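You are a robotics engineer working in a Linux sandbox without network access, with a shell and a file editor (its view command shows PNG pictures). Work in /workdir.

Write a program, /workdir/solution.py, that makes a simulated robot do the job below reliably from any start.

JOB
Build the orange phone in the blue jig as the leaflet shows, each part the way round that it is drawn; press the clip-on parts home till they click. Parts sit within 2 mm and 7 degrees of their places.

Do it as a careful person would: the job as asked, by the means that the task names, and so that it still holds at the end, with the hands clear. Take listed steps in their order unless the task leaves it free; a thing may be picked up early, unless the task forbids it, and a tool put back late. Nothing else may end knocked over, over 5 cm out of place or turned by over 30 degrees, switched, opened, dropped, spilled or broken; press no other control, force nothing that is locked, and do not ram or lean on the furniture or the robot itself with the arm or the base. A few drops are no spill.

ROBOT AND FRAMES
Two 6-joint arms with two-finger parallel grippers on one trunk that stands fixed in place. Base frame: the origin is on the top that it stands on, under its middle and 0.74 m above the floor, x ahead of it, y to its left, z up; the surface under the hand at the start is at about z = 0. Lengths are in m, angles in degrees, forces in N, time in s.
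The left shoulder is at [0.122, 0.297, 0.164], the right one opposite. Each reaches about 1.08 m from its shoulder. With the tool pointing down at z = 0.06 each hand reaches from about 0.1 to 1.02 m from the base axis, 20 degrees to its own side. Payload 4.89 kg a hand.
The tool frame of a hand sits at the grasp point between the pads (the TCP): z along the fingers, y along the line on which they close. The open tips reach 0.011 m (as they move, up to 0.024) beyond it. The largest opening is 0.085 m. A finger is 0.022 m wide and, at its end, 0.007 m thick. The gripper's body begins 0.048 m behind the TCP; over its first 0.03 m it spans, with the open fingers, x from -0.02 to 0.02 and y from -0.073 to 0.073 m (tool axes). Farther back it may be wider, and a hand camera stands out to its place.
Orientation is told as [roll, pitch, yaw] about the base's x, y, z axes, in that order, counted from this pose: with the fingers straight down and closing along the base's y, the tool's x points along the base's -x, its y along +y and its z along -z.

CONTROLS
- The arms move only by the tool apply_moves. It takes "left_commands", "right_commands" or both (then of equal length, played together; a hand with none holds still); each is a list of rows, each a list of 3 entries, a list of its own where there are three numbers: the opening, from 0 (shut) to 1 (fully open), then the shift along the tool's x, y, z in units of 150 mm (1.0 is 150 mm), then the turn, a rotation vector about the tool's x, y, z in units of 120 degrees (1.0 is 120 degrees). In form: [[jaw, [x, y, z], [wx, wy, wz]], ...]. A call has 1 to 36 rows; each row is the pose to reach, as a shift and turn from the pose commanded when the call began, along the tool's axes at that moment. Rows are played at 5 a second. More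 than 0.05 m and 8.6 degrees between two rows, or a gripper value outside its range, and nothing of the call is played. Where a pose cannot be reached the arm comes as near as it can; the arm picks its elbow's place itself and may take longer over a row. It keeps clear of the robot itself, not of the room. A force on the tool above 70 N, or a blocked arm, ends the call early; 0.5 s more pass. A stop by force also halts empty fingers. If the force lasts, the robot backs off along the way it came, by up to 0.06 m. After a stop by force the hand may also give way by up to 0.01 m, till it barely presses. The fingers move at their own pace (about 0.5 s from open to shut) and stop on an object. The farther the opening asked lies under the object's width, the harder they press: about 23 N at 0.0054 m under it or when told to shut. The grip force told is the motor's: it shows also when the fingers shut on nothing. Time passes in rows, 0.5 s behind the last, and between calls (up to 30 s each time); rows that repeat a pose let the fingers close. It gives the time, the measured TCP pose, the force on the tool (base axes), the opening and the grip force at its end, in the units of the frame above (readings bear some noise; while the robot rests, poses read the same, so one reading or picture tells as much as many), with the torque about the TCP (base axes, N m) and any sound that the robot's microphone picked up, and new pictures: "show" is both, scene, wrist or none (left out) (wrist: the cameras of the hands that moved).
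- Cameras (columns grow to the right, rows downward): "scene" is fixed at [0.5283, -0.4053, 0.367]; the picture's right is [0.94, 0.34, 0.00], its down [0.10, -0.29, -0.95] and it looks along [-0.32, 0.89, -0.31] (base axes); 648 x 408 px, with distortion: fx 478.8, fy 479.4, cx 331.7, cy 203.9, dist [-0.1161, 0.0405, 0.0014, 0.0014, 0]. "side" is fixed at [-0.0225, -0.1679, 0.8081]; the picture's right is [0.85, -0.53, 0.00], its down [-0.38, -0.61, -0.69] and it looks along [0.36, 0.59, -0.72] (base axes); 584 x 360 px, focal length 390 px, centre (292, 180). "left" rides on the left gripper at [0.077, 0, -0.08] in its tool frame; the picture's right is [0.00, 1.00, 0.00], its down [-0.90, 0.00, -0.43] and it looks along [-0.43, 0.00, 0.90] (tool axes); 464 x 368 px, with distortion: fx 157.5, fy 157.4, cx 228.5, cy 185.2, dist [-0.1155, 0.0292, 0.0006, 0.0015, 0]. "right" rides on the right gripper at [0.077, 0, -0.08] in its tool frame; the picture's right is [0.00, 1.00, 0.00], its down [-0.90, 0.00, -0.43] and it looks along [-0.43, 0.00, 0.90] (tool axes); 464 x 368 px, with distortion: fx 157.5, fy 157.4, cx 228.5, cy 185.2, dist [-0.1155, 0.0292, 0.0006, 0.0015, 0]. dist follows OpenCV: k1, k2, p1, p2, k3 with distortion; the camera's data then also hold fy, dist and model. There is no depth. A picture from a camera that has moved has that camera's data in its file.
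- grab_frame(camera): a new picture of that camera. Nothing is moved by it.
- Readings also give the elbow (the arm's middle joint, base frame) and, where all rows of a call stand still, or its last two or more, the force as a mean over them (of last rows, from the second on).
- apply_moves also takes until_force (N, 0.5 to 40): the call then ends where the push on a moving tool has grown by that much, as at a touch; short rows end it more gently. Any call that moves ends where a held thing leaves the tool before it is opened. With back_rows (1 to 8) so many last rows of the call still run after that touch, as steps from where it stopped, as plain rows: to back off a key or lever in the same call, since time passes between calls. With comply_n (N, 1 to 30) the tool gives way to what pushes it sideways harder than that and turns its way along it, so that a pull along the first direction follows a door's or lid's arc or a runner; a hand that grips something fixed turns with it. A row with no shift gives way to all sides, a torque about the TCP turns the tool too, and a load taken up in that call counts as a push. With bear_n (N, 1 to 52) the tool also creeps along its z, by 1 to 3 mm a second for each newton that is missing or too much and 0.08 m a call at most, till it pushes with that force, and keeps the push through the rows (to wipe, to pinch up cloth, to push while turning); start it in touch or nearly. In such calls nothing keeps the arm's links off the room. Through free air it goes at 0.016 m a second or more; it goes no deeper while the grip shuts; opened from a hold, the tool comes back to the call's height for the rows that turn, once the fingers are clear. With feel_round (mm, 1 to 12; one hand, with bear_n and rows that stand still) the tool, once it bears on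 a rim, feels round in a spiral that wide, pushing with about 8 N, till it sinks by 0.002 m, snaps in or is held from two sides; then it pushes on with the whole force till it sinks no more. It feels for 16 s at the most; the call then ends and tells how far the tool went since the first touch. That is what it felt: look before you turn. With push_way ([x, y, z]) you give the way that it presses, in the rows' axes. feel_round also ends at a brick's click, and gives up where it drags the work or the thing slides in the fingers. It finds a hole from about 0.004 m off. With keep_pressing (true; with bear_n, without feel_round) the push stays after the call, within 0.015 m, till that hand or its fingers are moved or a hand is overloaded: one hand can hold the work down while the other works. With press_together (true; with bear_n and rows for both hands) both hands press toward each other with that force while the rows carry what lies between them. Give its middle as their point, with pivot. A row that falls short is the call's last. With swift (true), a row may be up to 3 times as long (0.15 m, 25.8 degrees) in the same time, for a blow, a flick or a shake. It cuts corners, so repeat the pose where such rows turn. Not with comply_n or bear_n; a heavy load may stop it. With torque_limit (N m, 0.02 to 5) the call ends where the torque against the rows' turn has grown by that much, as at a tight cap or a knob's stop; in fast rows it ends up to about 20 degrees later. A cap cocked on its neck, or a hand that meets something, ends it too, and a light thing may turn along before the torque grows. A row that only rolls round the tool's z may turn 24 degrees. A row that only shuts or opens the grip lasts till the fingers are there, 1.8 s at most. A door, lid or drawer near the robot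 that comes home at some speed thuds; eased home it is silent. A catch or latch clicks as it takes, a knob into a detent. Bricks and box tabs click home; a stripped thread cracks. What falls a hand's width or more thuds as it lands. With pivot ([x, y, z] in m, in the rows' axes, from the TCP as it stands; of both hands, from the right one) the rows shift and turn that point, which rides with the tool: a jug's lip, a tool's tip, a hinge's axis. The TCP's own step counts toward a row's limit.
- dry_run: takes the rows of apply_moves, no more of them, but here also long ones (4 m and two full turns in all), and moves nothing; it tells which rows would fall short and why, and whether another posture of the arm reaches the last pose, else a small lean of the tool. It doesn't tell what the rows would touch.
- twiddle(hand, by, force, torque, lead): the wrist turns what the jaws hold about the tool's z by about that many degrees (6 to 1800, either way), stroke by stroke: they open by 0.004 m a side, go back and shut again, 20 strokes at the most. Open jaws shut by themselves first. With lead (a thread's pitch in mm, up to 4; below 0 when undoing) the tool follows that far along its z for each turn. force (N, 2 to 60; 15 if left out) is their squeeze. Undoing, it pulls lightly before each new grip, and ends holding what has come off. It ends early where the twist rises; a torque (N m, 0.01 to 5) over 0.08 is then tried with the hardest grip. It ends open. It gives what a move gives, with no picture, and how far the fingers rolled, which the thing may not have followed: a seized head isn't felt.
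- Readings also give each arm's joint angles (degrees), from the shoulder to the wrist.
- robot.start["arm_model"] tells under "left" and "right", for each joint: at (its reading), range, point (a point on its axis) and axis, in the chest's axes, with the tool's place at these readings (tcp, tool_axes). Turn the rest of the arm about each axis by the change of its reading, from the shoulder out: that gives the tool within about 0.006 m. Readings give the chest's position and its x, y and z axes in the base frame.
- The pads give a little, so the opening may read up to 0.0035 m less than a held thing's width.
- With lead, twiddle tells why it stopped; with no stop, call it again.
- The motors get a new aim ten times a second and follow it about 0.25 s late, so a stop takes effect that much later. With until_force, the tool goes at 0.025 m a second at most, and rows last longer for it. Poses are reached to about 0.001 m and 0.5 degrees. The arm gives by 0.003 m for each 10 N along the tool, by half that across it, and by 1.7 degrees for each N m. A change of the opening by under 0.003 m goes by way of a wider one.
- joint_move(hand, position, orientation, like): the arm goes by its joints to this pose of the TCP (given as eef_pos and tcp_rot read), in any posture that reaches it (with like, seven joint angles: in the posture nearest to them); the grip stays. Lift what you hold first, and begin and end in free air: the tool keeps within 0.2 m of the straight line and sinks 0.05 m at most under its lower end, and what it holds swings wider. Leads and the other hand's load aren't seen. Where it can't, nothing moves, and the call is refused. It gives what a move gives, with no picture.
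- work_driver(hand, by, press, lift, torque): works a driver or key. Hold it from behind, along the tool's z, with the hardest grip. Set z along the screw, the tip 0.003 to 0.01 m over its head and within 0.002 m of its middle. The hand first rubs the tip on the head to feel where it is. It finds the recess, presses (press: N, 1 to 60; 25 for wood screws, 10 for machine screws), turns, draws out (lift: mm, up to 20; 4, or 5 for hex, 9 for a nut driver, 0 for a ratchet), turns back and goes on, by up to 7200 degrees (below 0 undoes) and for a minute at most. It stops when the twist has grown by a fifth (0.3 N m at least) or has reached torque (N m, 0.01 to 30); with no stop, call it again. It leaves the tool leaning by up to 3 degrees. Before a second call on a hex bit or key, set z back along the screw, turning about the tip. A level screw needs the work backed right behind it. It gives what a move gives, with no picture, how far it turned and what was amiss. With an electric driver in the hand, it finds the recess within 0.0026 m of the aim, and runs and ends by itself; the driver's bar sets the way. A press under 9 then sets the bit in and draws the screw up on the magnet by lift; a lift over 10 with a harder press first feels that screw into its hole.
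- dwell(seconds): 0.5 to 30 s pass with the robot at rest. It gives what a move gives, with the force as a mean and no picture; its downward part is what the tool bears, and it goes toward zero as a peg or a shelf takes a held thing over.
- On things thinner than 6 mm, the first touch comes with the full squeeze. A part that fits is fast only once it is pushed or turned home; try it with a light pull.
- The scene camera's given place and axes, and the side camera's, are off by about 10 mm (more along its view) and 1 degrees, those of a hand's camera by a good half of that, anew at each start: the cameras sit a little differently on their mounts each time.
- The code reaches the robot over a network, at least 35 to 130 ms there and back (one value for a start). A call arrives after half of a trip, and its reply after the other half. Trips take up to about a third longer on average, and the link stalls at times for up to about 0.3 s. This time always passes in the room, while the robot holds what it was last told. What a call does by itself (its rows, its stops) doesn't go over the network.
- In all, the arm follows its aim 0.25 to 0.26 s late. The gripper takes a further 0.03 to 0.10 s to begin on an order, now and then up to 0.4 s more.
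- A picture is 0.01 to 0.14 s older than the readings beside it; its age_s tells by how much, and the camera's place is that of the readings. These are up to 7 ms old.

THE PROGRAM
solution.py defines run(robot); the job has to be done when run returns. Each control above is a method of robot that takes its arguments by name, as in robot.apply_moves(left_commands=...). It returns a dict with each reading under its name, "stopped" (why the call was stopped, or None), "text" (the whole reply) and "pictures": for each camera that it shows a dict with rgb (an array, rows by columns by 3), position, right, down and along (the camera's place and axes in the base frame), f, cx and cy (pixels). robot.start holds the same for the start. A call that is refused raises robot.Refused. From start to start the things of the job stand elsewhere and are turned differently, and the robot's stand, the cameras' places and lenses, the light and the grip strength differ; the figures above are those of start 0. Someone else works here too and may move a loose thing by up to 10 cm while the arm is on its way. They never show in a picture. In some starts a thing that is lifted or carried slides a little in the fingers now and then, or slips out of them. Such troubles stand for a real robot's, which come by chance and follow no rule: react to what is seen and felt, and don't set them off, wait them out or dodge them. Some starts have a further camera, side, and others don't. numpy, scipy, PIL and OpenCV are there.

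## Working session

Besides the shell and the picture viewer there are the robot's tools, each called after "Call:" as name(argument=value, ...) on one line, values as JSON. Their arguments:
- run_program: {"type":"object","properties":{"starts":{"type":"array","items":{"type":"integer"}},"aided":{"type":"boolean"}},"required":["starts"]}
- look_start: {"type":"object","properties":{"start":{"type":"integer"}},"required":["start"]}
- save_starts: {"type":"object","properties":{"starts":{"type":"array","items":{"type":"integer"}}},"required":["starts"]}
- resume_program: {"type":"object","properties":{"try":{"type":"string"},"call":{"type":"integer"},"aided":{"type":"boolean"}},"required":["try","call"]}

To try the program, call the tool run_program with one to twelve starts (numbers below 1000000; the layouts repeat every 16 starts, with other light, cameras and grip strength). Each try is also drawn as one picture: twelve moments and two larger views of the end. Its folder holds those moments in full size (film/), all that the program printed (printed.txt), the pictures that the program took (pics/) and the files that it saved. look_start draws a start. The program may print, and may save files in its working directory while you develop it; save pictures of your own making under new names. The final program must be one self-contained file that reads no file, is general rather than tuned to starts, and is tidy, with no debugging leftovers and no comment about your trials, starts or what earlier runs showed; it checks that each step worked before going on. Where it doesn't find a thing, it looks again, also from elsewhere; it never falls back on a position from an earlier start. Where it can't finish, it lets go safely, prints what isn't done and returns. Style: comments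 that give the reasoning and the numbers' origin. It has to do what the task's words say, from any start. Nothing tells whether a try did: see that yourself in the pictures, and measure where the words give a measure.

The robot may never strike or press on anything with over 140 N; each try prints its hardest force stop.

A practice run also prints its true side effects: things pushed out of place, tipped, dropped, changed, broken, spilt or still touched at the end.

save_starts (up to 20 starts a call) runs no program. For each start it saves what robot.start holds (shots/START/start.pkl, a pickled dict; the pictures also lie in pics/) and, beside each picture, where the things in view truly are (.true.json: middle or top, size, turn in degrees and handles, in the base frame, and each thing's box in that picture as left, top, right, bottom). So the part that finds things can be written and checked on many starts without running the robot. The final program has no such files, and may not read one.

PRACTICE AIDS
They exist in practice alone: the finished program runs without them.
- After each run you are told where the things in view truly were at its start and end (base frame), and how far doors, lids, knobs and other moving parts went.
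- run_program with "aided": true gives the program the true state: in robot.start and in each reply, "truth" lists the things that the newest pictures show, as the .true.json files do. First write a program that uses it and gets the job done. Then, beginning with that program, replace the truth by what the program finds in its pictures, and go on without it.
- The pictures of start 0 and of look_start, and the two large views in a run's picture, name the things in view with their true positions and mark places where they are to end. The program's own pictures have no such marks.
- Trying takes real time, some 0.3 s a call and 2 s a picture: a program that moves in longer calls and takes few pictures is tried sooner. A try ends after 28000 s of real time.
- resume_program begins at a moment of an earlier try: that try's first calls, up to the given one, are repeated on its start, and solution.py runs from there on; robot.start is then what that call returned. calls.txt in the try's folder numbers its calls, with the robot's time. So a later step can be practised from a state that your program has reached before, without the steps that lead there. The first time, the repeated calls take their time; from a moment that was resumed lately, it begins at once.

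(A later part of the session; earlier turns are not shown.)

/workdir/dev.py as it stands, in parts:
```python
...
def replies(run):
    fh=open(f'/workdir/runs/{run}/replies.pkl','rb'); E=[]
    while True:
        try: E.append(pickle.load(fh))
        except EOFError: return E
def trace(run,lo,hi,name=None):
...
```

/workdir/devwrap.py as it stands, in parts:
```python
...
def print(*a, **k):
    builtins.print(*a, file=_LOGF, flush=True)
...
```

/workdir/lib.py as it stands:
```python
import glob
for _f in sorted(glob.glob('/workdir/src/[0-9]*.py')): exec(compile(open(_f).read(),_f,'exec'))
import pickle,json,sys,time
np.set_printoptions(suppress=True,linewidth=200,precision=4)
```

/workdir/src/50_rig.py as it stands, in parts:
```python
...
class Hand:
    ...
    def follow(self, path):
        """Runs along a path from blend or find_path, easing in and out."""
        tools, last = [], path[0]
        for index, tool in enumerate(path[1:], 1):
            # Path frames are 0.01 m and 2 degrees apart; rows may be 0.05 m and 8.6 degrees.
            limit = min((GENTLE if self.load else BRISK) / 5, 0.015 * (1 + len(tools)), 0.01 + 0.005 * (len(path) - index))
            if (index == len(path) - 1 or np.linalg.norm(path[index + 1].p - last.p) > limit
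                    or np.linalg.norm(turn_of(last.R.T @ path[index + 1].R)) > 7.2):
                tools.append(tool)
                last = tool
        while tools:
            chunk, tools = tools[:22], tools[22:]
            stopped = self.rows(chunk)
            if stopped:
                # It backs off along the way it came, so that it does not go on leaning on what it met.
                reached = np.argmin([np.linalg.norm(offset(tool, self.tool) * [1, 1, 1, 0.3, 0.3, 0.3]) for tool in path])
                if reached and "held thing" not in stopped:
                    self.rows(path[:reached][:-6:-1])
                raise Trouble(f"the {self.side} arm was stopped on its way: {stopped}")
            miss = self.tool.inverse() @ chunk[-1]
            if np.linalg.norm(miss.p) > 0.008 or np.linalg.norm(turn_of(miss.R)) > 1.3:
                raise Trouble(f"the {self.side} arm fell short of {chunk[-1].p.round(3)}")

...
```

```bash
cd /workdir && cat devwrap.py dev.py build.sh e_main.py; for s in 48; do grep -n "" runs/031_start$s/log.txt | sed -n '/main camera: in place/,$p' | cut -c1-190 | head -60; done
```

```text
import pickle, time, sys, builtins, traceback
np.set_printoptions(suppress=True, linewidth=200, precision=2)
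TAG, CALLS, RESUME = ['survey'], [0], None
_LOGF = open('log.txt', 'a')
def print(*a, **k):
    builtins.print(*a, file=_LOGF, flush=True)
def say(*a):
    builtins.print(*a); print(*a)
_take_in = Hand.take_in
def _logged(self, picture):
    f = sys._getframe(1); names = []
    while f and len(names) < 5: names.append(f.f_code.co_name); f = f.f_back
    pic = dict(picture); pic['rgb'] = cv2.imencode('.png', np.asarray(picture['rgb'], np.uint8))[1]
    entry = dict(tag=TAG[0], by=names, side=self.side, opening=self.opening, pic=pic, mount=(self.mount.error.p, self.mount.error.R), time=self.rig.reply['time_s'])
    with open('views.pkl', 'ab') as fh: pickle.dump(entry, fh)
    return _take_in(self, picture)
Hand.take_in = _logged
class Counting:
    def __init__(self, robot): self._r = robot; self.start = robot.start; self.Refused = robot.Refused
    def __getattr__(self, name):
        def call(**kw):
            CALLS[0] += 1
            r = getattr(self._r, name)(**kw)
            with open('replies.pkl', 'ab') as fh: pickle.dump((CALLS[0], TAG[0], kw, {k: v for k, v in r.items() if k not in ('pictures', 'text')}), fh)
            odd = [l for l in r['text'].splitlines() if not l.startswith(('time_s', 'left_', 'right_', 'chest', 'head pan', 'stops so far', 'hardest press', 'heard: snap')) and 'joints allow' not in l and 'as much as was asked' not in l]
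            if odd: print('   >>', CALLS[0], ' / '.join(odd)[:300])
            return r
        return call
_rig_init = Rig.__init__
Rig.__init__ = lambda self, robot: _rig_init(self, Counting(robot))
def checkpoint(name, finder, built):
    rig = finder.rig
    st = dict(calls=CALLS[0], built=[p.name for p in built], room=rig.room.solids, jig=(finder.jig.p, finder.jig.R),
              leads={p.name: l for p, l in finder.leads.items()}, walls=(finder.side_wall, finder.back_wall, finder.leaflet.p, finder.leaflet.R),
              hands={s: dict(mount=(h.mount.error.p, h.mount.error.R), bench=h.bench, phone=(h.phone.p, h.phone.R), bias=h.bias, jaw=h.jaw, aim=(h.aim.p, h.aim.R)) for s, h in rig.hands.items() if h.phone})
    try: allst = pickle.load(open('ck.pkl', 'rb'))
    except FileNotFoundError: allst = {}
    allst[name] = st; pickle.dump(allst, open('ck.pkl', 'wb')); print(f'== {name}: call {CALLS[0]} t {rig.reply["time_s"]:.0f} cpu {time.process_time():.0f}')
def restore(robot, run, name):
    st = pickle.load(open(f'/workdir/runs/{run}/ck.pkl', 'rb'))[name]; CALLS[0] = st['calls']
    rig = Rig(robot); finder = Finder.__new__(Finder); finder.rig = rig; finder.jig = Frame(*st['jig']); rig.room.solids = st['room']
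    finder.side_wall, finder.back_wall = st['walls'][:2]; finder.leaflet = Frame(*st['walls'][2:]); finder.overview = []; finder.known = {}
    for s, d in st['hands'].items():
        h = rig.hands[s]; h.mount.error = Frame(*d['mount']); h.mount.known = True; h.bench = d['bench']; h.phone = Frame(*d['phone']); h.bias = d['bias']; h.jaw = d['jaw']; h.aim = Frame(*d['aim'])
    with open(f'/workdir/runs/{run}/views.pkl', 'rb') as fh:
        for _ in range(16):
            e = pickle.load(fh); pic = dict(e['pic']); pic['rgb'] = cv2.imdecode(pic['rgb'], 1)
            finder.overview.append(View(pic, rig.hands[e['side']].mount, e['side'], e['opening']))
    built = [p for p in PARTS if p.name in st['built']]
    finder.wanted = [p for p in PARTS if p not in built]; finder.leads = {p: st['leads'][p.name] for p in finder.wanted}
    return finder, built
def true_thing(rig, name):
    tr = rig.reply.get('truth') or []; tr = tr.get('things', tr) if isinstance(tr, dict) else tr
    t = [t for t in tr if t['name'].endswith(name.replace('camera cover', 'bezel'))]
    return t[0] if t else None
_hold, _seat, _fit_in = Fitter.check_hold, Fitter.check_seat, Fitter.fit_in
def _hold2(self, plan):
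    hand, held = plan.hand, self.held
    try: return _hold(self, plan)
    finally:
        t = true_thing(self.rig, self.part.name)
        if t: print('      T in hand', ((hand.tool @ held).inverse()(t['centre']) * 1e3).round(1), f"yaw {wrap(t['yaw'] - (hand.tool @ held).yaw, self.part.symmetry or 1):.0f} tilt {t.get('tilt')}")
def _seat2(self, hand):
    try: return _seat(self, hand)
    finally:
        t = true_thing(self.rig, self.part.name); f = true_thing(self.rig, 'phone frame')
        if t and f:
            F = Frame(f['centre'], turn_z(f['yaw']))
            print('      T placed', ((F.inverse()(t['centre']) - self.part.place.p) * 1e3).round(1), f"yaw {wrap(t['yaw'] - f['yaw']):.0f} tilt {t.get('tilt')}")
def _fit_in2(self):
    if not self.built and not RESUME: checkpoint('jig', self.finder, [])
    TAG[0] = self.part.name
    ok = _fit_in(self)
    checkpoint(self.part.name, self.finder, self.built + [self.part] * ok)
    return ok
Fitter.check_hold, Fitter.check_seat, Fitter.fit_in = _hold2, _seat2, _fit_in2
_run = run
def run(robot):
    try:
        if RESUME:
            finder, built = restore(robot, *RESUME)
            for part in list(finder.wanted):
                if not Fitter(finder, part, built).fit_in(): break
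                built.append(finder.wanted.pop(0))
            withdraw(finder.rig); print('Not done:', [p.name for p in finder.wanted])
        else: _run(robot)
    except Exception: say(traceback.format_exc()[-900:])
    lines = open('log.txt').read().splitlines(); names = tuple('  ' + p.name + ':' for p in PARTS)
    odd = [l[:150] for l in lines if l.startswith(names + ('stopping',)) or 'leant' in l or 'to be found' in l]
    builtins.print('\n'.join(odd[:8] + lines[-1:]))
from lib import *
from PIL import Image
def save(name,im,scale=1,interp=cv2.INTER_CUBIC):
    im=np.clip(im,0,255).astype(np.uint8)
    if scale!=1: im=cv2.resize(im,None,fx=scale,fy=scale,interpolation=interp)
    Image.fromarray(im).save('/workdir/v/'+name+'.png')
def tile(ims,cols,pad=2):
    h=max(i.shape[0] for i in ims)+pad; w=max(i.shape[1] for i in ims)+pad
    rows=(len(ims)+cols-1)//cols
    out=np.zeros((rows*h,cols*w,3),np.float32)
    for k,i in enumerate(ims):
        if i.ndim==2: i=np.repeat(i[...,None],3,2)
        out[k//cols*h:k//cols*h+i.shape[0],k%cols*w:k%cols*w+i.shape[1]]=i
    return out
def label(im,text,at=(2,12),col=(255,255,0),s=0.4):
    im=np.ascontiguousarray(np.clip(im,0,255).astype(np.uint8)); cv2.putText(im,text,at,0,s,col,1,cv2.LINE_AA); return im
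def startof(s): return pickle.load(open(f'/workdir/shots/{s}/start.pkl','rb'))
def views_of(path,mounts=None,tags=None):
    mounts=mounts or {s:Mount() for s in SIDE}
    out=[]
    for tag,side,r in pickle.load(open(path,'rb')):
        if tags is None or tag in tags:
            v=View(r['pictures'][side],mounts[side],side,r[side+'_gripper_width']); v.tag=tag; v.reply=r; out.append(v)
    return out
def mount9():
    m=Mount(); m.error=Frame(np.array([3.42,-8.44,2.32])*MM,turn_by([-0.17,-0.04,-0.36])); m.known=True
    return {'right':m,'left':Mount()}
def ortho(V,F,size,st,n=6,steep=0.0,power=2):
    g=[]
    for v in V:
        d=unit(v.camera.p-F.p)@F.R[:,2]
        g.append(v.grain(F.p) if d>steep else 1)
    idx=np.argsort(g)[:n]
    acc=np.zeros((*size,3));W=np.zeros(size)
    for i in idx:
        if g[i]>=1: continue
        im,ok=V[i].plan(F,size,st); w=ok/(g[i]*1e3)**power
        acc+=im*w[...,None];W+=w
    return acc/(W[...,None]+1e-9)
def crop(v,p,r=0.015,out=200):
    c=v.project(np.array(p)); d=np.linalg.norm(np.array(p)-v.camera.p)
    half=max(np.abs(v.project(np.array(p)+r*v.camera.R[:,:2].T)-c).max(),6)
    s=out/2/half
    M=np.array([[s,0,out/2-s*c[0]],[0,s,out/2-s*c[1]]])
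    return cv2.warpAffine(v.image,M,(out,out),flags=cv2.INTER_CUBIC)
P9={'jack':(0.273,-0.345,.018),'earpiece':(0.335,-0.345,.018),'finger':(0.397,-0.344,.017),'selfie':(0.459,-0.344,.018),
       'copper':(0.459,-0.282,.017),'motor':(0.397,-0.282,.018),'camcover':(0.335,-0.283,.018),'speaker':(0.273,-0.283,.018),
       'maincam':(0.272,-0.221,.018),'square':(0.334,-0.221,.017),'pedestal':(0.397,-0.221,.013),'wide':(0.458,-0.22,.018),
       'card':(0.147,-0.117,.004),'port':(0.282,0.143,.016)}
def gridded(im,st,every=5,gain=1):
    """im rows along x, cols along y -> shown with x to the right, y up"""
    im=np.clip(im.transpose(1,0,2)[::-1]*gain,0,255).astype(np.uint8).copy(); H,W=im.shape[:2]
    px=lambda x:(W-1)/2+x*MM/st; py=lambda y:(H-1)/2-y*MM/st
    for x in range(-120,121,every):
        for y in range(-120,121,every):
            c=(int(round(px(x))),int(round(py(y))))
            if 0<=c[0]<W and 0<=c[1]<H: cv2.circle(im,c,1,(0,255,255) if x%10==0 and y%10==0 else (255,255,255),-1 )
        if x%10==0: im=label(im,str(x),(int(px(x))-8,H-3),s=0.35); im=label(im,str(x),(1,int(py(x))+4),s=0.35)
    return im
def sweep(V,F,size,st,zs,n=8):
    g=[v.grain(F.p) if unit(v.camera.p-F.p)[2]>0.6 else 1 for v in V]; idx=[i for i in np.argsort(g)[:n] if g[i]<1.0e-3]
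    out=[]
    for z in zs:
        ims=[];oks=[]
        for i in idx:
            im,ok=V[i].plan(Frame([*F.p[:2],z],F.R),size,st); im=np.log(im+10); im=cv2.GaussianBlur(im,(0,0),0.3e-3/st)-cv2.GaussianBlur(im,(0,0),1e-3/st); ims.append(im*ok[...,None])
        out.append((np.sum(ims,0)**2).sum()/(np.array(ims)**2).sum()/len(idx))
    return zs[np.argmax(out)],max(out),len(idx)
def loadviews(run,tag=None,final=True):
    out=[]; fh=open(f'/workdir/runs/{run}/views.pkl','rb'); E=[]
    while True:
        try: E.append(pickle.load(fh))
        except EOFError: break
    mounts={}
    for e in E:
        m=mounts.setdefault(e['side'],Mount()); m.error=Frame(*e['mount']); m.known=True
    try:
        for side,h in list(ck(run).values())[-1]['hands'].items(): mounts.setdefault(side,Mount()).error=Frame(*h['mount'])
    except FileNotFoundError: pass
    for e in E:
        if tag is None or e['tag']==tag or e['tag'] in (tag if isinstance(tag,(list,tuple)) else ()):
            pic=dict(e['pic']); pic['rgb']=cv2.imdecode(pic['rgb'],1)
            v=View(pic,mounts[e['side']],e['side'],e['opening']); v.tag=e['tag']; v.by=e['by']; v.time=e['time']; out.append(v)
    return out
def ck(run): return pickle.load(open(f'/workdir/runs/{run}/ck.pkl','rb'))
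def rundir(n): return glob.glob(f'/workdir/runs/{n:03d}_*')[0].split('/')[-1]
BY={p.name:p for p in PARTS}
def replies(run):
    fh=open(f'/workdir/runs/{run}/replies.pkl','rb'); E=[]
    while True:
        try: E.append(pickle.load(fh))
        except EOFError: return E
def trace(run,lo,hi,name=None):
    for n,tag,kw,r in replies(run):
        if lo<=n<=hi:
            side='left' if 'left_commands' in kw else 'right'; rows=kw.get(side+'_commands',[])
            T=Frame(r[side+'_eef_pos'],Rotation.from_euler('xyz',r[side+'_tcp_rot'],degrees=True).as_matrix()@DOWN)
            tr=r.get('truth') or []; tr=tr.get('things',tr) if isinstance(tr,dict) else tr
            t=[t for t in tr if t['name'].endswith(name or tag)]
            rel=f"rel {(T.inverse()(t[0]['centre'])*1e3).round(1)} yaw {wrap(t[0]['yaw']-T.yaw):.0f} tilt {t[0].get('tilt')}" if t else ''
            print(n,side[0],len(rows),{k:v for k,v in kw.items() if 'commands' not in k and k!='push_way'},f"t{r['time_s']:.1f}",(T.p*1e3).round(1),f"w{r[side+'_gripper_width']*1e3:.1f} f{r[side+'_gripper_force']}",np.array(r[side+'_force']),rel,(r['stopped'] or '')[:16])
def unpack(d):
    if not d: return None
    v=View.__new__(View); v.image=d['image'].astype(np.float32); v.focal=d['focal']; v.centre=d['centre']; v.distortion=d['distortion']; v.stated=Frame(*d['stated'])
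    v.mount=Mount(); v.mount.error=Frame(*d['mount']); v.mount.known=True; v.side=d['side']; v.opening=d['opening']; v.tool=v.stated@STATED_CAMERA.inverse(); v._free=None
    return v
def loadpairs(path='/workdir/v/pairs.pkl'):
    D=pickle.load(open(path,'rb'))
    for d in D: d['views']=[unpack(v) for v in d['views']]; d['hover']=unpack(d['hover']); d['part']=BY[d['name']]; d['c']=np.array(d['true']['centre'])
    return D
#!/bin/bash
# build.sh [extra files]: solution.py = src + extras;  build.sh final: src without the lines that end in #D
cd /workdir
if [ "$1" = final ]; then cat src/[0-9]*.py | grep -v '#D$' > solution.py; else cat src/[0-9]*.py "$@" > solution.py; fi
python3 -m py_compile solution.py

149:main camera: in place, clicked home
150:  left seen [231.2 240.8  12.4] 51.9 tilt 0.0 agreed 0.80
151:  hover [-0.6   0.14  0.  ] expl 0.60
152:  grip c90 l0 d 3.3 short 1.2 cost -2.9 ferry False left: w 0.3 f 21.3 [-0.03  0.01  0.19]
153:  lift [0.1  0.02 0.17]
154:  in hand [0.3 0.  0. ] expl -0.19 w 0.3 f 21.2
155:      T in hand [ 1.6 -0.1  3.6] yaw 0 tilt 2
156:  in hand [0.45 0.   0.  ] expl 0.74 w 0.3 f 21.3
157:      T in hand [ 1.  -0.7  3.4] yaw 0 tilt 2
158:  down [-0.17  0.3   0.92] [0.04 0.02 0.89] []
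159:  placed [-0.16  0.19] 0.6 expl 0.89; phone [0.18 0.07] -0.04 []
160:      T placed [-0.5  0.5 -0.2] yaw 0 tilt 0
161:  press 4N: 0.11 ['snap']
162:  press 10N: -0.29 ['snap']
163:== square shield: call 522 t 847 cpu 56
164:square shield: in place, clicked home
165:  right seen [613.5 175.7  -0.2] 17.0 tilt 0.0 agreed 0.90
166:  hover [0.1  0.16 0.  ] expl 0.71
167:  grip c180 l-22 d 3.2 short 1.6 cost 3.4 ferry False right: w 0.3 f 17.4 [ 0.07 -0.14  0.18]
168:  lift [ 0.17  0.36 -0.01]
169:  in hand [0.  0.5 0. ] expl 0.53 w 0.3 f 17.3
170:      T in hand [0.6 0.4 2.1] yaw 0 tilt 0
171:  in hand [0.   0.77 0.  ] expl 0.36 w 0.3 f 16.7
172:      T in hand [-0.5  1.1  1.8] yaw -1 tilt 0
173:  down [-0.08 -0.33  0.72] [ 0.21 -0.17  1.29] ['snap']
174:  placed [ 3.87 -0.26] -1.1 expl 0.08; phone [-0.35  0.15] 0.00 ['snap']
175:      T placed [33.  59.5 32.8] yaw -32 tilt 23
176:  press 4N: -6.55 ['snap']
177:== card reader: call 564 t 910 cpu 58
178:card reader: in place, clicked home
179:  left seen [296.7 118.9  12.4] 51.6 tilt 0.0 agreed 0.67
180:  hover [-0.04  0.92  0.  ] expl 0.58
181:  grip c0 l0 d 3.3 short 2.3 cost -2.0 ferry False left: w 0.2 f 22.9 [-0.38  0.21  0.42]
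182:  lift [0.01 0.09 0.15]
183:  in hand [-0.    0.61  0.  ] expl 0.47 w 0.2 f 23.2
184:      T in hand [ 0.8 -0.1  2.5] yaw -1 tilt 0
185:  in hand [0.   0.89 0.  ] expl 0.04 w 0.2 f 22.7
186:      T in hand [ 0.7 -0.9  2.2] yaw -0 tilt 0
187:  down [-0.15 -0.54  0.08] [-0.33 -0.05  1.24] []
188:  placed [0.26 0.3 ] -0.1 expl 0.55; phone [ 0.01 -0.48] -0.08 []
189:      T placed [ 0.   0.  -4.2] yaw 0 tilt 0
190:  press 4N: -3.03 []
191:  copper shield: its top feels -3.0 mm off its height
192:  left seen [313.4 472.8  21.6] 90.9 tilt 0.0 agreed 0.40
193:  hover [ 0.1  -0.52  0.  ] expl 0.37
194:  grip c0 l22 d 3.3 short 2.6 cost 3.2 ferry True left: w -6.2 f 0.0 [ 0.27 -0.09  0.66]
195:  copper shield: the fingers stand 3.6 mm apart instead of 9.8
196:  left seen [315.1 471.5  21.6] 89.8 tilt 0.0 agreed 0.36
197:  copper shield: no hand can take it from where it lies
198:  left seen [315.4 475.2  21.6] 90.0 tilt 0.0 agreed 0.34
199:  copper shield: no hand can take it from where it lies
200:  left seen [315.2 471.5  21.6] 90.1 tilt 0.0 agreed 0.37
201:  copper shield: no hand can take it from where it lies
202:  left seen [315.1 471.1  21.6] 90.1 tilt 0.0 agreed 0.35
203:  copper shield: no hand can take it from where it lies
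204:  left seen [315.2 471.5  21.6] 90.2 tilt 0.0 agreed 0.36
205:  copper shield: no hand can take it from where it lies
206:== copper shield: call 626 t 1032 cpu 93
207:Not done: copper shield, battery, link strip, large bracket, small bracket, fingerprint reader, back cover, camera cover
```

```bash
cd /workdir && python3 -c "
from dev import *
trace('031_start48',548,564,'card reader')
trace('031_start48',548,564,'main board')
"; sed -n 1,400p runs/031_start50/log.txt | grep -n "" | sed -n '/main camera: in place/,$p' | cut -c1-190 | head -40;  grep -n -B12 -A8 "0.4 mm and 7" runs/031_start50/log.txt | cut -c1-170
```

```text
548 r 1 {} t889.3 [318.1 456.8  55.1] w14.1 f17.1 [-0.2  0.3  0. ] rel [ 5.8  0.2 24.7] yaw 89 tilt 0 
549 r 1 {} t890.0 [316.9 456.4  54.1] w14.1 f17.1 [0.1 0.1 0.6] rel [ 5.6 -0.4 24.8] yaw 89 tilt 0 
550 r 1 {} t890.8 [317.  456.4  54.2] w14.1 f17.5 [-0.3 -0.2 -0.3] rel [ 5.8 -0.4 24.9] yaw 89 tilt 0 
551 r 1 {} t891.6 [317.  456.4  54.1] w14.1 f17.2 [-0.2  0.1  0.3] rel [ 5.7 -0.4 24.8] yaw 89 tilt 0 
552 r 1 {} t892.3 [317.  456.4  54.1] w14.1 f16.5 [0.1 0.1 0.4] rel [ 5.7 -0.4 24.8] yaw 89 tilt 0 
553 r 1 {} t893.1 [316.3 454.9  54.5] w14.1 f17.1 [-0.1 -0.9 -0.5] rel [ 5.2  0.1 25.4] yaw 89 tilt 0 
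554 r 1 {} t893.8 [316.8 456.   54.3] w14.1 f17.5 [ 0.1 -1.2 -0.9] rel [ 5.6  0.  25. ] yaw 89 tilt 0 
555 r 12 {'bear_n': 2} t896.8 [316.6 456.   50.1] w14.1 f16.7 [ 1.  -0.2  1.6] rel [ 5.4 -0.  24.9] yaw 89 tilt 0 
556 r 1 {} t897.7 [316.4 455.7  50.1] w16.9 f0.0 [-0.1 -2.1  0.5] rel [ 5.6  1.3 25.9] yaw 89 tilt 0 
557 r 3 {} t898.9 [316.7 456.   66.9] w16.9 f0.1 [-0.1  0.1  0.2] rel [ 5.8  2.  25.6] yaw 90 tilt 2 
558 r 6 {} t900.6 [384.6 419.   85.6] w16.9 f0.1 [ 0.  -1.5 -0.6] rel [ 6.   1.1 26.6] yaw 88 tilt 23 
559 r 1 {'show': 'wrist'} t901.4 [384.5 419.1  85.6] w16.9 f0.0 [ 0.7 -0.6 -1.3] rel [ 5.9  1.1 26.6] yaw 88 tilt 23 
560 r 6 {} t903.4 [327.3 455.5  69.7] w0.0 f29.3 [ 0.5 -0.2  0. ] rel [-42.6 -32.5  68. ] yaw 80 tilt 13 
561 r 2 {'until_force': 5} t904.4 [326.2 456.1  56. ] w0.0 f28.8 [ 0.4 -0.2 -1.1] rel [-46.6 -33.1  54.7] yaw 80 tilt 13 
562 r 13 {'bear_n': 2} t907.6 [326.3 456.   45.3] w0.0 f29.0 [-0.6  0.3 -0.2] rel [-48.7 -33.   44.2] yaw 80 tilt 13 
563 r 4 {'bear_n': 5} t908.9 [326.3 456.1  45. ] w0.0 f26.3 [ 0.2 -1.1  5.6] rel [-48.7 -33.2  43.8] yaw 80 tilt 13 
564 r 3 {} t910.1 [326.3 455.2  61.7] w0.0 f28.9 [-0.5 -0.3 -0.1] rel [-45.3 -32.2  60.3] yaw 80 tilt 13 
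548 r 1 {} t889.3 [318.1 456.8  55.1] w14.1 f17.1 [-0.2  0.3  0. ] rel [ 0.2  8.3 34.6] yaw 91 tilt 0 
549 r 1 {} t890.0 [316.9 456.4  54.1] w14.1 f17.1 [0.1 0.1 0.6] rel [-1.3  8.7 34.1] yaw 91 tilt 0 
550 r 1 {} t890.8 [317.  456.4  54.2] w14.1 f17.5 [-0.3 -0.2 -0.3] rel [-1.2  8.7 34.2] yaw 91 tilt 0 
551 r 1 {} t891.6 [317.  456.4  54.1] w14.1 f17.2 [-0.2  0.1  0.3] rel [-1.2  8.7 34.1] yaw 91 tilt 0 
552 r 1 {} t892.3 [317.  456.4  54.1] w14.1 f16.5 [0.1 0.1 0.4] rel [-1.2  8.7 34.1] yaw 91 tilt 0 
553 r 1 {} t893.1 [316.3 454.9  54.5] w14.1 f17.1 [-0.1 -0.9 -0.5] rel [-1.7 10.2 34.7] yaw 91 tilt 0 
554 r 1 {} t893.8 [316.8 456.   54.3] w14.1 f17.5 [ 0.1 -1.2 -0.9] rel [-1.3  9.1 34.3] yaw 91 tilt 0 
555 r 12 {'bear_n': 2} t896.8 [316.6 456.   50.1] w14.1 f16.7 [ 1.  -0.2  1.6] rel [-2.2  9.  30.1] yaw 90 tilt 0 
556 r 1 {} t897.7 [316.4 455.7  50.1] w16.9 f0.0 [-0.1 -2.1  0.5] rel [-2.4  9.4 30.2] yaw 90 tilt 0 
557 r 3 {} t898.9 [316.7 456.   66.9] w16.9 f0.1 [-0.1  0.1  0.2] rel [-2.7 10.  31.2] yaw 91 tilt 1 
558 r 6 {} t900.6 [384.6 419.   85.6] w16.9 f0.1 [ 0.  -1.5 -0.6] rel [-2.4 10.6 30.6] yaw 89 tilt 23 
559 r 1 {'show': 'wrist'} t901.4 [384.5 419.1  85.6] w16.9 f0.0 [ 0.7 -0.6 -1.3] rel [-2.5 10.6 30.6] yaw 89 tilt 23 
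560 r 6 {} t903.4 [327.3 455.5  69.7] w0.0 f29.3 [ 0.5 -0.2  0. ] rel [-51.6 -25.5  73.9] yaw 81 tilt 13 
561 r 2 {'until_force': 5} t904.4 [326.2 456.1  56. ] w0.0 f28.8 [ 0.4 -0.2 -1.1] rel [-55.6 -26.1  60.6] yaw 81 tilt 13 
562 r 13 {'bear_n': 2} t907.6 [326.3 456.   45.3] w0.0 f29.0 [-0.6  0.3 -0.2] rel [-57.7 -26.1  50.1] yaw 81 tilt 13 
563 r 4 {'bear_n': 5} t908.9 [326.3 456.1  45. ] w0.0 f26.3 [ 0.2 -1.1  5.6] rel [-57.7 -26.2  49.8] yaw 81 tilt 13 
564 r 3 {} t910.1 [326.3 455.2  61.7] w0.0 f28.9 [-0.5 -0.3 -0.1] rel [-54.3 -25.2  66.2] yaw 81 tilt 13 
160:main camera: in place, clicked home
161:  left seen [530.9 135.1  -0.8] 1.8 tilt 0.0 agreed 0.22
162:  left seen None None
163:  right seen None None
164:  left seen [530.9 135.2  -0.8] 1.8 tilt 0.0 agreed 0.25
165:  right seen None None
166:  the square shield is not to be found
167:== square shield: call 572 t 1026 cpu 97
168:Not done: square shield, card reader, copper shield, battery, link strip, large bracket, small bracket, fingerprint reader, back cover, camera cover
76-vibration motor: in place
77-  left seen [ 125.2 -252.5   12. ] -0.2 tilt 0.0 agreed 0.90
78-  hover [0.21 0.11 0.  ] expl 0.89
79-  grip c90 l0 d 3.6 short 0.6 cost -3.7 ferry False left: w 0.5 f 17.9 [-0.24 -0.05  0.55]
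80-  lift [ 0.27 -0.06 -0.02]
81-  in hand [-0.28  0.    0.  ] expl 0.88 w 0.5 f 18.6
82-      T in hand [-1.3  0.2  2.8] yaw 0 tilt 0
83-  in hand [-0.01 -0.    0.  ] expl 0.88 w 0.5 f 18.4
84-      T in hand [-1.2  0.1  3. ] yaw 0 tilt 1
85-  down [-0.22 -0.12  1.28] [0.11 0.11 1.23] []
86-  placed [-0.29 -0.22] 6.7 expl 0.54; phone [0.65 0.54] -0.15 []
87-      T placed [ 0.   0.5 -1.3] yaw 0 tilt 0
88:  loudspeaker: it lies 0.4 mm and 7 degrees off its place
89-  right seen [ 346.6 -118.9   19. ] 2.0 tilt 0.0 agreed 0.39
90-  hover [-0.33 -0.07  0.  ] expl 0.57
91-  grip c180 l0 d 2.8 short 0.0 cost -3.2 ferry False right: w 0.6 f 18.4 [0.24 0.03 0.55]
92-  lift [ 0.1  -0.1  -0.09]
93-  in hand [0.   0.05 0.  ] expl 0.53 w 0.6 f 18.3
94-      T in hand [-0.5  0.   3.1] yaw -0 tilt 0
95-  in hand [ 0.    0.41 -0.  ] expl 0.46 w 0.6 f 18.3
96-      T in hand [0.3 0.4 2.6] yaw -0 tilt 0
```

```bash
cd /workdir && cat > v/slips.py <<'EOF'
import sys; sys.path.insert(0,'/workdir')
from dev import *
import os
def truth(r):
    tr=r.get('truth') or []; return tr.get('things',tr) if isinstance(tr,dict) else tr
for run in sorted(os.listdir('/workdir/runs')):
    if run[:3] not in sys.argv[1:]: continue
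    try: E=replies(run)
    except FileNotFoundError: continue
    last={}
    for i,(n,tag,kw,r) in enumerate(E):
        side='left' if 'left_commands' in kw else 'right'
        rows=kw.get(side+'_commands')
        if not rows: continue
        w=r[side+'_gripper_width']; jaw=rows[-1][0]*0.085
        p=last.get(side)
        if p and abs(p[1]-jaw)<1e-6 and jaw>1e-4 and p[0]-jaw>0.003 and (w-jaw<0.002 or 'held thing' in (r['stopped'] or '')):
            # later truth
            nm=tag.replace('camera cover','bezel'); T=None
            for m in E[i+1:i+14]:
                t=[t for t in truth(m[3]) if t['name'].endswith(nm)]
                if t: T=t[0]
                if t and m[0]>n+3: break
            pz=E[i-1][3][side+'_eef_pos']
            print(run,n,tag,side,len(rows),'rows from',np.round(np.array(pz)*1e3),'to',np.round(np.array(r[side+'_eef_pos'])*1e3),(r['stopped'] or '')[:12],'->',T and (np.round(np.array(T['centre'])*1e3),T['yaw'],T.get('tilt')))
        last[side]=(w,jaw)
EOF
python3 v/slips.py 026 027 030 031
```

```text
027_start26 352 main board left 3 rows from [268. 255.  31.] to [266. 254.  55.]  -> (array([259., 252.,  15.]), -79.0, 0)
030_start44 107 phone frame right 3 rows from [216. 321.  30.] to [214. 320.  54.]  -> (array([207., 320.,  17.]), -91.0, 0)
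030_start47 145 headphone jack left 22 rows from [ 234. -451.   81.] to [ 236. -440.   81.] stopped in r -> (array([ 260., -419.,   11.]), -112.0, 90)
031_start51 604 battery left 21 rows from [348. 326.  81.] to [334.  37.  81.] stopped in r -> (array([343.,  49.,   8.]), -106.0, 11)
031_start51 661 link strip left 12 rows from [408. 127.  80.] to [354.  -1.  80.] stopped in r -> (array([348.,  36.,   8.]), -164.0, 15)
031_start60 695 large bracket right 3 rows from [255. -37.  30.] to [248. -37.  51.] stopped in r -> None
031_start62 435 main camera left 18 rows from [144. 103.  80.] to [345. 373.  81.] stopped in r -> (array([342., 388.,  30.]), 152.0, 100)
031_start63 675 link strip left 13 rows from [442. 117.  80.] to [387.  25.  81.] stopped in r -> (array([404.,  47.,   1.]), 172.0, 0)
```

```bash
cd /workdir && for s in 48 49 50 51 52 53 55 57 58 60 62 63; do echo "== $s"; grep -E "^  [a-z ]+: |>>|to be found" runs/031_start$s/log.txt | grep -v "^  grip\|^  press\|^  lift" | cut -c1-170 | uniq -c | head -14; done
```

```text
== 48
      1    >> 473 heard: pop
      1   copper shield: its top feels -3.0 mm off its height
      1   copper shield: the fingers stand 3.6 mm apart instead of 9.8
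      5   copper shield: no hand can take it from where it lies
== 49
      1   large bracket: it does not show where it was seen
== 50
      1   loudspeaker: it lies 0.4 mm and 7 degrees off its place
      1   the square shield is not to be found
== 51
      1   headphone jack: the fingers stand 0.2 mm apart instead of 8.6
      1    >> 136 stopped in row 3 (left hand): the held thing left the tool; the commanded pose is now the measured one
      1   earpiece: the fingers stand 0.0 mm apart instead of 8.6
      1    >> 184 stopped in row 3 (right hand): the held thing left the tool; the commanded pose is now the measured one
      1    >> 604 stopped in row 17 (left hand): the held thing left the tool; the commanded pose is now the measured one
      1   battery: the left arm was stopped on its way: stopped in row 17 (left hand): the held thing left the tool; the commanded pose is now the measured one
      1    >> 661 stopped in row 9 (left hand): the held thing left the tool; the commanded pose is now the measured one
      1   link strip: the left arm was stopped on its way: stopped in row 9 (left hand): the held thing left the tool; the commanded pose is now the measured one
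      6   link strip: no hand can take it from where it lies
== 52
      1   square shield: it does not show where it was seen
      2   looking from elsewhere: no clear way for the right arm to [-0.01  0.25  0.08]
      1   looking from elsewhere: no clear way for the right arm to [0.01 0.21 0.08]
      1    >> 860 heard: pop
== 53
      1   square shield: it does not show where it was seen
      1   copper shield: the fingers stand 0.6 mm apart instead of 9.8
      1    >> 574 stopped in row 2 (right hand): the held thing left the tool; the commanded pose is now the measured one
== 55
== 57
== 58
      1   square shield: it does not show where it was seen
      1   large bracket: the fingers stand 35.2 mm apart instead of 38.7
== 60
      1    >> 695 stopped in row 3 (right hand): the held thing left the tool; the commanded pose is now the measured one
      1   large bracket: the fingers stand 52.0 mm apart instead of 56.7
      1   fingerprint reader: the fingers stand 6.5 mm apart instead of 11.7
== 62
      1    >> 435 stopped in row 18 (left hand): the held thing left the tool; the commanded pose is now the measured one
      1   main camera: the left arm was stopped on its way: stopped in row 18 (left hand): the held thing left the tool; the commanded pose is now the measured one
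      6   main camera: no hand can take it from where it lies
== 63
      1    >> 675 stopped in row 8 (left hand): the held thing left the tool; the commanded pose is now the measured one
      1   link strip: the left arm was stopped on its way: stopped in row 8 (left hand): the held thing left the tool; the commanded pose is now the measured one
      6   link strip: no hand can take it from where it lies
```

```bash
cd /workdir && python3 -c "
from dev import *
print('51 jack'); trace('031_start51',131,139)
print('51 earpiece'); trace('031_start51',180,186)
print('51 battery'); trace('031_start51',599,607)
print('51 strip'); trace('031_start51',655,664)
print('63 strip'); trace('031_start63',669,678)
print('62 cam'); trace('031_start62',429,438)
print('53 copper'); trace('031_start53',570,577)
" | cut -c1-175
```

```text
51 jack
131 l 1 {} t286.7 [ 264.6 -422.7   39.7] w16.9 f0.0 [ 0.  -1.5  0.1] rel [-0.3  0.2 23.7] yaw 179 tilt 0 
132 l 1 {} t287.6 [ 264.2 -423.8   39.6] w16.9 f0.0 [ 0.  -0.6  0.2] rel [ 0.5  1.  23.6] yaw 179 tilt 0 
133 l 1 {} t288.4 [ 264.1 -423.6   38.4] w16.9 f0.0 [ 0.1 -0.5  0.1] rel [ 0.3  1.  22.4] yaw 179 tilt 0 
134 l 1 {} t289.3 [ 265.1 -423.1   38.8] w16.9 f0.1 [0.1 0.5 0.7] rel [ 0.2 -0.1 22.8] yaw 179 tilt 0 
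135 l 1 {} t290.5 [ 265.  -423.8   42. ] w0.2 f20.1 [-0.9 -0.3  3.9] rel [-0.1  0.1 26. ] yaw 174 tilt 0 
136 l 3 {} t291.8 [ 265.8 -423.2   49.6] w4.1 f0.1 [-0.4 -0.8  0.3] rel [ 0.5 -0.5 33.6] yaw 174 tilt 0 stopped in row 3
137 l 3 {} t293.5 [ 264.7 -422.5   80.4] w4.1 f0.1 [-1.   0.7  0.5] rel [-0.6  0.4 64.4] yaw 174 tilt 0 
138 l 11 {} t296.3 [ 339.5 -435.1   66.6] w4.1 f0.0 [ 0.7  1.4 -0.4] rel [75.5  1.4 50.6] yaw 114 tilt 0 
139 l 1 {'show': 'wrist'} t297.2 [ 339.5 -435.1   66.8] w4.1 f0.1 [ 0.4 -0.3 -0.3] rel [75.6  1.4 50.7] yaw 114 tilt 0 
51 earpiece
180 r 1 {} t359.8 [ 323.  -399.9   39.8] w16.8 f0.1 [ 0.4 -0.1 -0.4] rel [ 1.   0.2 23.8] yaw 90 tilt 0 
181 r 1 {} t360.6 [ 322.7 -399.8   38.5] w16.8 f0.0 [0.1 0.6 0.4] rel [ 0.7  0.  22.5] yaw 90 tilt 0 
182 r 1 {} t361.5 [ 322.8 -399.8   38.6] w16.8 f0.1 [ 0.2 -0.7  0. ] rel [ 0.8  0.1 22.6] yaw 90 tilt 0 
183 r 1 {} t362.7 [ 323.9 -400.1   41.9] w0.0 f20.1 [-0.8  0.5  6.7] rel [ 1.2 -0.5 25.9] yaw 85 tilt 0 
184 r 3 {} t363.9 [ 324.3 -399.4   49.5] w4.2 f0.0 [-0.2  0.3  0.4] rel [ 1.8 -1.1 33.5] yaw 85 tilt 0 stopped in row 3
185 r 4 {} t366.0 [ 390.2 -374.9   66. ] w4.2 f0.0 [0.5 1.1 0.6] rel [72.  -0.1 50.1] yaw 85 tilt 0 
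186 r 1 {'show': 'wrist'} t366.9 [ 390. -375.   66.] w4.2 f0.0 [ 0.1  0.3 -0.1] rel [71.9 -0.1 50. ] yaw 85 tilt 0 
51 battery
599 l 5 {} t1082.3 [347.4 327.   38.5] w52.0 f17.6 [-0.5  0.2  0.3] rel [ 0.   0.4 18.5] yaw 0 tilt 0 
600 l 3 {} t1083.5 [347.4 326.1  60.2] w52.0 f17.3 [0.3 0.  0. ] rel [ 0.  -0.7 18.2] yaw 0 tilt 0 
601 l 1 {'show': 'wrist'} t1084.6 [347.5 326.   60.2] w52.0 f17.9 [ 0.3  0.1 -1.3] rel [-0.  -0.6 18.2] yaw 0 tilt 0 
602 r 12 {} t1087.8 [  52.7 -162.2  300. ] w0.2 f24.1 [-0.3 -0.2 -0.2] rel [  16.6 -570.8  257. ] yaw -68 tilt 0 
603 l 2 {} t1088.8 [347.5 325.8  81.3] w52.0 f17.3 [-0.1 -0.2  0.3] rel [-0.2 -0.5 18.3] yaw 0 tilt 0 
604 l 21 {} t1092.7 [334.1  36.7  80.8] w49.2 f1.0 [ 0.7 -0.6  0. ] rel [-12.6  -8.9  72.7] yaw -14 tilt 11 stopped in row 1
605 l 1 {} t1093.8 [334.2  37.5  80.7] w54.4 f0.2 [ 0.  -1.1 -0.5] rel [-11.8  -9.   72.6] yaw -14 tilt 11 
606 l 4 {} t1095.7 [338.2 113.2  76.6] w54.4 f0.1 [ 0.3  0.  -0.3] rel [64.2 -7.1 68.4] yaw -14 tilt 11 
607 l 1 {'show': 'wrist'} t1096.6 [338.2 113.4  76.5] w54.4 f0.1 [0.1 0.1 0. ] rel [64.5 -7.1 68.2] yaw -14 tilt 11 
51 strip
655 l 1 {} t1168.0 [406.4 126.9  27. ] w77.5 f0.1 [ 0.   0.  -0.1] rel [-0.6 -1.1 14. ] yaw -90 tilt 0 
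656 l 1 {} t1169.1 [406.4 126.8  27.1] w70.0 f17.0 [ 0.7 -0.1  0. ] rel [-0.4 -0.2 13.1] yaw -90 tilt 2 
657 l 5 {} t1170.7 [406.3 126.9  30.7] w70.0 f17.3 [-0.3 -0.2  0.7] rel [-0.3 -0.1 13.7] yaw -90 tilt 2 
658 l 3 {} t1172.0 [406.5 127.7  53.1] w70.0 f17.2 [-0.2  0.3 -0.7] rel [-0.5 -0.3 13.1] yaw -90 tilt 2 
659 l 1 {'show': 'wrist'} t1172.8 [406.4 127.7  52.9] w70.0 f17.0 [0.7 0.3 0.5] rel [-0.4 -0.3 13.9] yaw -90 tilt 2 
660 l 2 {} t1173.9 [408.1 127.1  80.1] w70.0 f17.3 [ 0.6  0.2 -0.6] rel [-0.1  0.1 14.1] yaw -90 tilt 2 
661 l 12 {} t1176.3 [354.4  -1.3  79.5] w67.7 f0.8 [-0.4 -1.1 -0.9] rel [ -8.7 -36.   71.9] yaw -160 tilt 5 stopped in row 9
662 l 1 {} t1177.4 [354.8  -0.8  79.6] w72.4 f0.0 [ 0.4  0.5 -0.3] rel [ -9.5 -35.7  71.8] yaw -161 tilt 15 
663 l 19 {} t1182.2 [381.4 285.9 299.2] w72.4 f0.0 [ 0.5  0.  -0.1] rel [-247.9  -34.5  292.8] yaw 106 tilt 15 
664 r 12 {} t1185.2 [287.9  38.2  75.6] w0.2 f24.2 [ 0.2 -0.2 -0.1] rel [ 53.6 -27.6  67.5] yaw -135 tilt 15 
63 strip
669 l 1 {} t1031.2 [442.1 117.5  26.1] w78.4 f0.0 [0.  0.4 0.8] rel [-0.  -0.5 13.1] yaw -90 tilt 0 
670 l 1 {} t1032.2 [442.2 117.5  26.2] w70.2 f20.3 [0.1 1.4 0.2] rel [ 0.8  0.5 13.2] yaw -90 tilt 1 
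671 l 5 {} t1033.8 [442.3 117.5  29.4] w70.2 f20.5 [ 0.7  0.5 -0.2] rel [-0.3  0.4 12.4] yaw -90 tilt 1 
672 l 3 {} t1035.0 [442.  117.6  51.9] w70.2 f19.9 [ 0.8 -0.8 -0.4] rel [-0.1  0.5 12.9] yaw -90 tilt 1 
673 l 1 {'show': 'wrist'} t1035.8 [441.8 117.6  51.6] w70.2 f20.5 [-0.3 -0.1  0.5] rel [ 0.2  0.5 12.6] yaw -90 tilt 1 
674 l 2 {} t1036.8 [442.5 117.3  80.2] w70.2 f19.8 [-0.3  0.3  1.3] rel [ 0.5  0.3 13.2] yaw -90 tilt 1 
675 l 13 {} t1038.9 [386.8  24.9  81.2] w63.9 f0.2 [ 0.3 -0.3 -0.2] rel [ 18.6 -20.6  80.3] yaw 168 tilt 0 stopped in row 8
676 l 1 {} t1039.9 [386.9  25.   81.1] w73.1 f0.2 [ 0.2 -0.3  0. ] rel [ 18.5 -20.5  80.2] yaw 168 tilt 0 
677 l 4 {} t1041.4 [307.1  22.2  90.8] w73.1 f0.1 [ 0.9 -0.4 -0.5] rel [ 98.8 -18.1  89.4] yaw 168 tilt 0 
678 l 1 {'show': 'wrist'} t1042.2 [307.6  22.1  90.7] w73.1 f0.1 [-0.1  0.2  0.2] rel [ 98.4 -18.1  89.1] yaw 168 tilt 0 
62 cam
429 l 1 {} t700.0 [144.1 101.5  38. ] w22.0 f0.1 [-0.4 -0.6 -0.5] rel [-1.1  0.1 22. ] yaw 90 tilt 0 
430 l 1 {} t701.0 [144.2 101.7  37.7] w14.1 f18.1 [ 0.8  0.2 -0.2] rel [-0.9 -0.1 21.7] yaw 91 tilt 1 
431 l 5 {} t702.7 [144.1 102.   42.3] w14.1 f17.9 [-0.1  0.4 -0.3] rel [-0.9 -0.4 21.3] yaw 91 tilt 1 
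432 l 3 {} t703.9 [143.8 102.8  63.7] w14.1 f18.6 [-0.6 -0.5  0.5] rel [-0.3  0.1 21.7] yaw 91 tilt 1 
433 l 1 {'show': 'wrist'} t704.8 [143.8 102.8  63.8] w14.1 f18.0 [ 0.5 -0.4 -0.1] rel [-0.3  0.1 21.8] yaw 91 tilt 1 
434 l 2 {} t705.9 [143.9 102.7  80.1] w14.1 f18.4 [ 0.  -0.4 -0.4] rel [-0.2  0.2 22.1] yaw 91 tilt 1 
435 l 18 {} t710.3 [344.8 373.4  81.1] w8.0 f0.1 [ 0.1 -0.6 -0.2] rel [ 2.8 15.  51. ] yaw -28 tilt 100 stopped in row 1
436 l 1 {} t711.4 [344.7 373.4  81.1] w17.0 f0.1 [-0.4  0.5  0. ] rel [ 2.7 15.  51. ] yaw -28 tilt 100 
437 l 4 {} t713.0 [421.  379.1  72.9] w17.0 f0.0 [0.1 0.4 0.2] rel [78.8  8.9 43.3] yaw -28 tilt 100 
438 l 1 {'show': 'wrist'} t713.8 [420.7 379.1  73. ] w17.0 f0.0 [-0.7 -0.9  0.1] rel [78.6  9.  43.2] yaw -28 tilt 100 
53 copper
570 r 2 {'until_force': 5} t869.0 [ 299.4 -134.7   37.8] w18.1 f0.1 [-0.6  0.2  0.5] rel [ 9.7  0.6 22.8] yaw -91 tilt 0 
571 r 1 {} t869.9 [ 300.4 -134.7   38.6] w18.1 f0.0 [ 0.6 -0.6  0.3] rel [ 8.7  0.6 23.6] yaw -91 tilt 0 
572 r 1 {} t870.7 [ 299.5 -134.6   38.1] w18.1 f0.0 [ 0.3 -0.1 -0.2] rel [ 9.6  0.7 23.1] yaw -91 tilt 0 
573 r 1 {} t871.7 [ 299.6 -135.5   41.1] w0.6 f0.3 [-0.1  0.7  3.7] rel [ 9.6  1.8 26.1] yaw -92 tilt 0 
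574 r 3 {} t872.7 [ 299.6 -135.    41.2] w4.6 f0.1 [-1.1 -0.4  1.3] rel [ 9.7  3.3 26.2] yaw -92 tilt 0 stopped in row 2
575 r 4 {} t874.6 [ 228.8 -125.8   67.6] w4.6 f0.1 [ 0.2  0.6 -0.5] rel [80.9  6.3 52.9] yaw -92 tilt 0 
576 r 1 {'show': 'wrist'} t875.4 [ 229.1 -125.7   67.5] w4.6 f0.0 [-0.9  0.5  0.7] rel [80.7  6.6 52.5] yaw -92 tilt 0 
577 r 4 {} t876.9 [ 223.4 -194.8   66.3] w4.6 f0.0 [ 0.5 -0.5  1. ] rel [ 80.5 -62.6  51.6] yaw -92 tilt 0 
```

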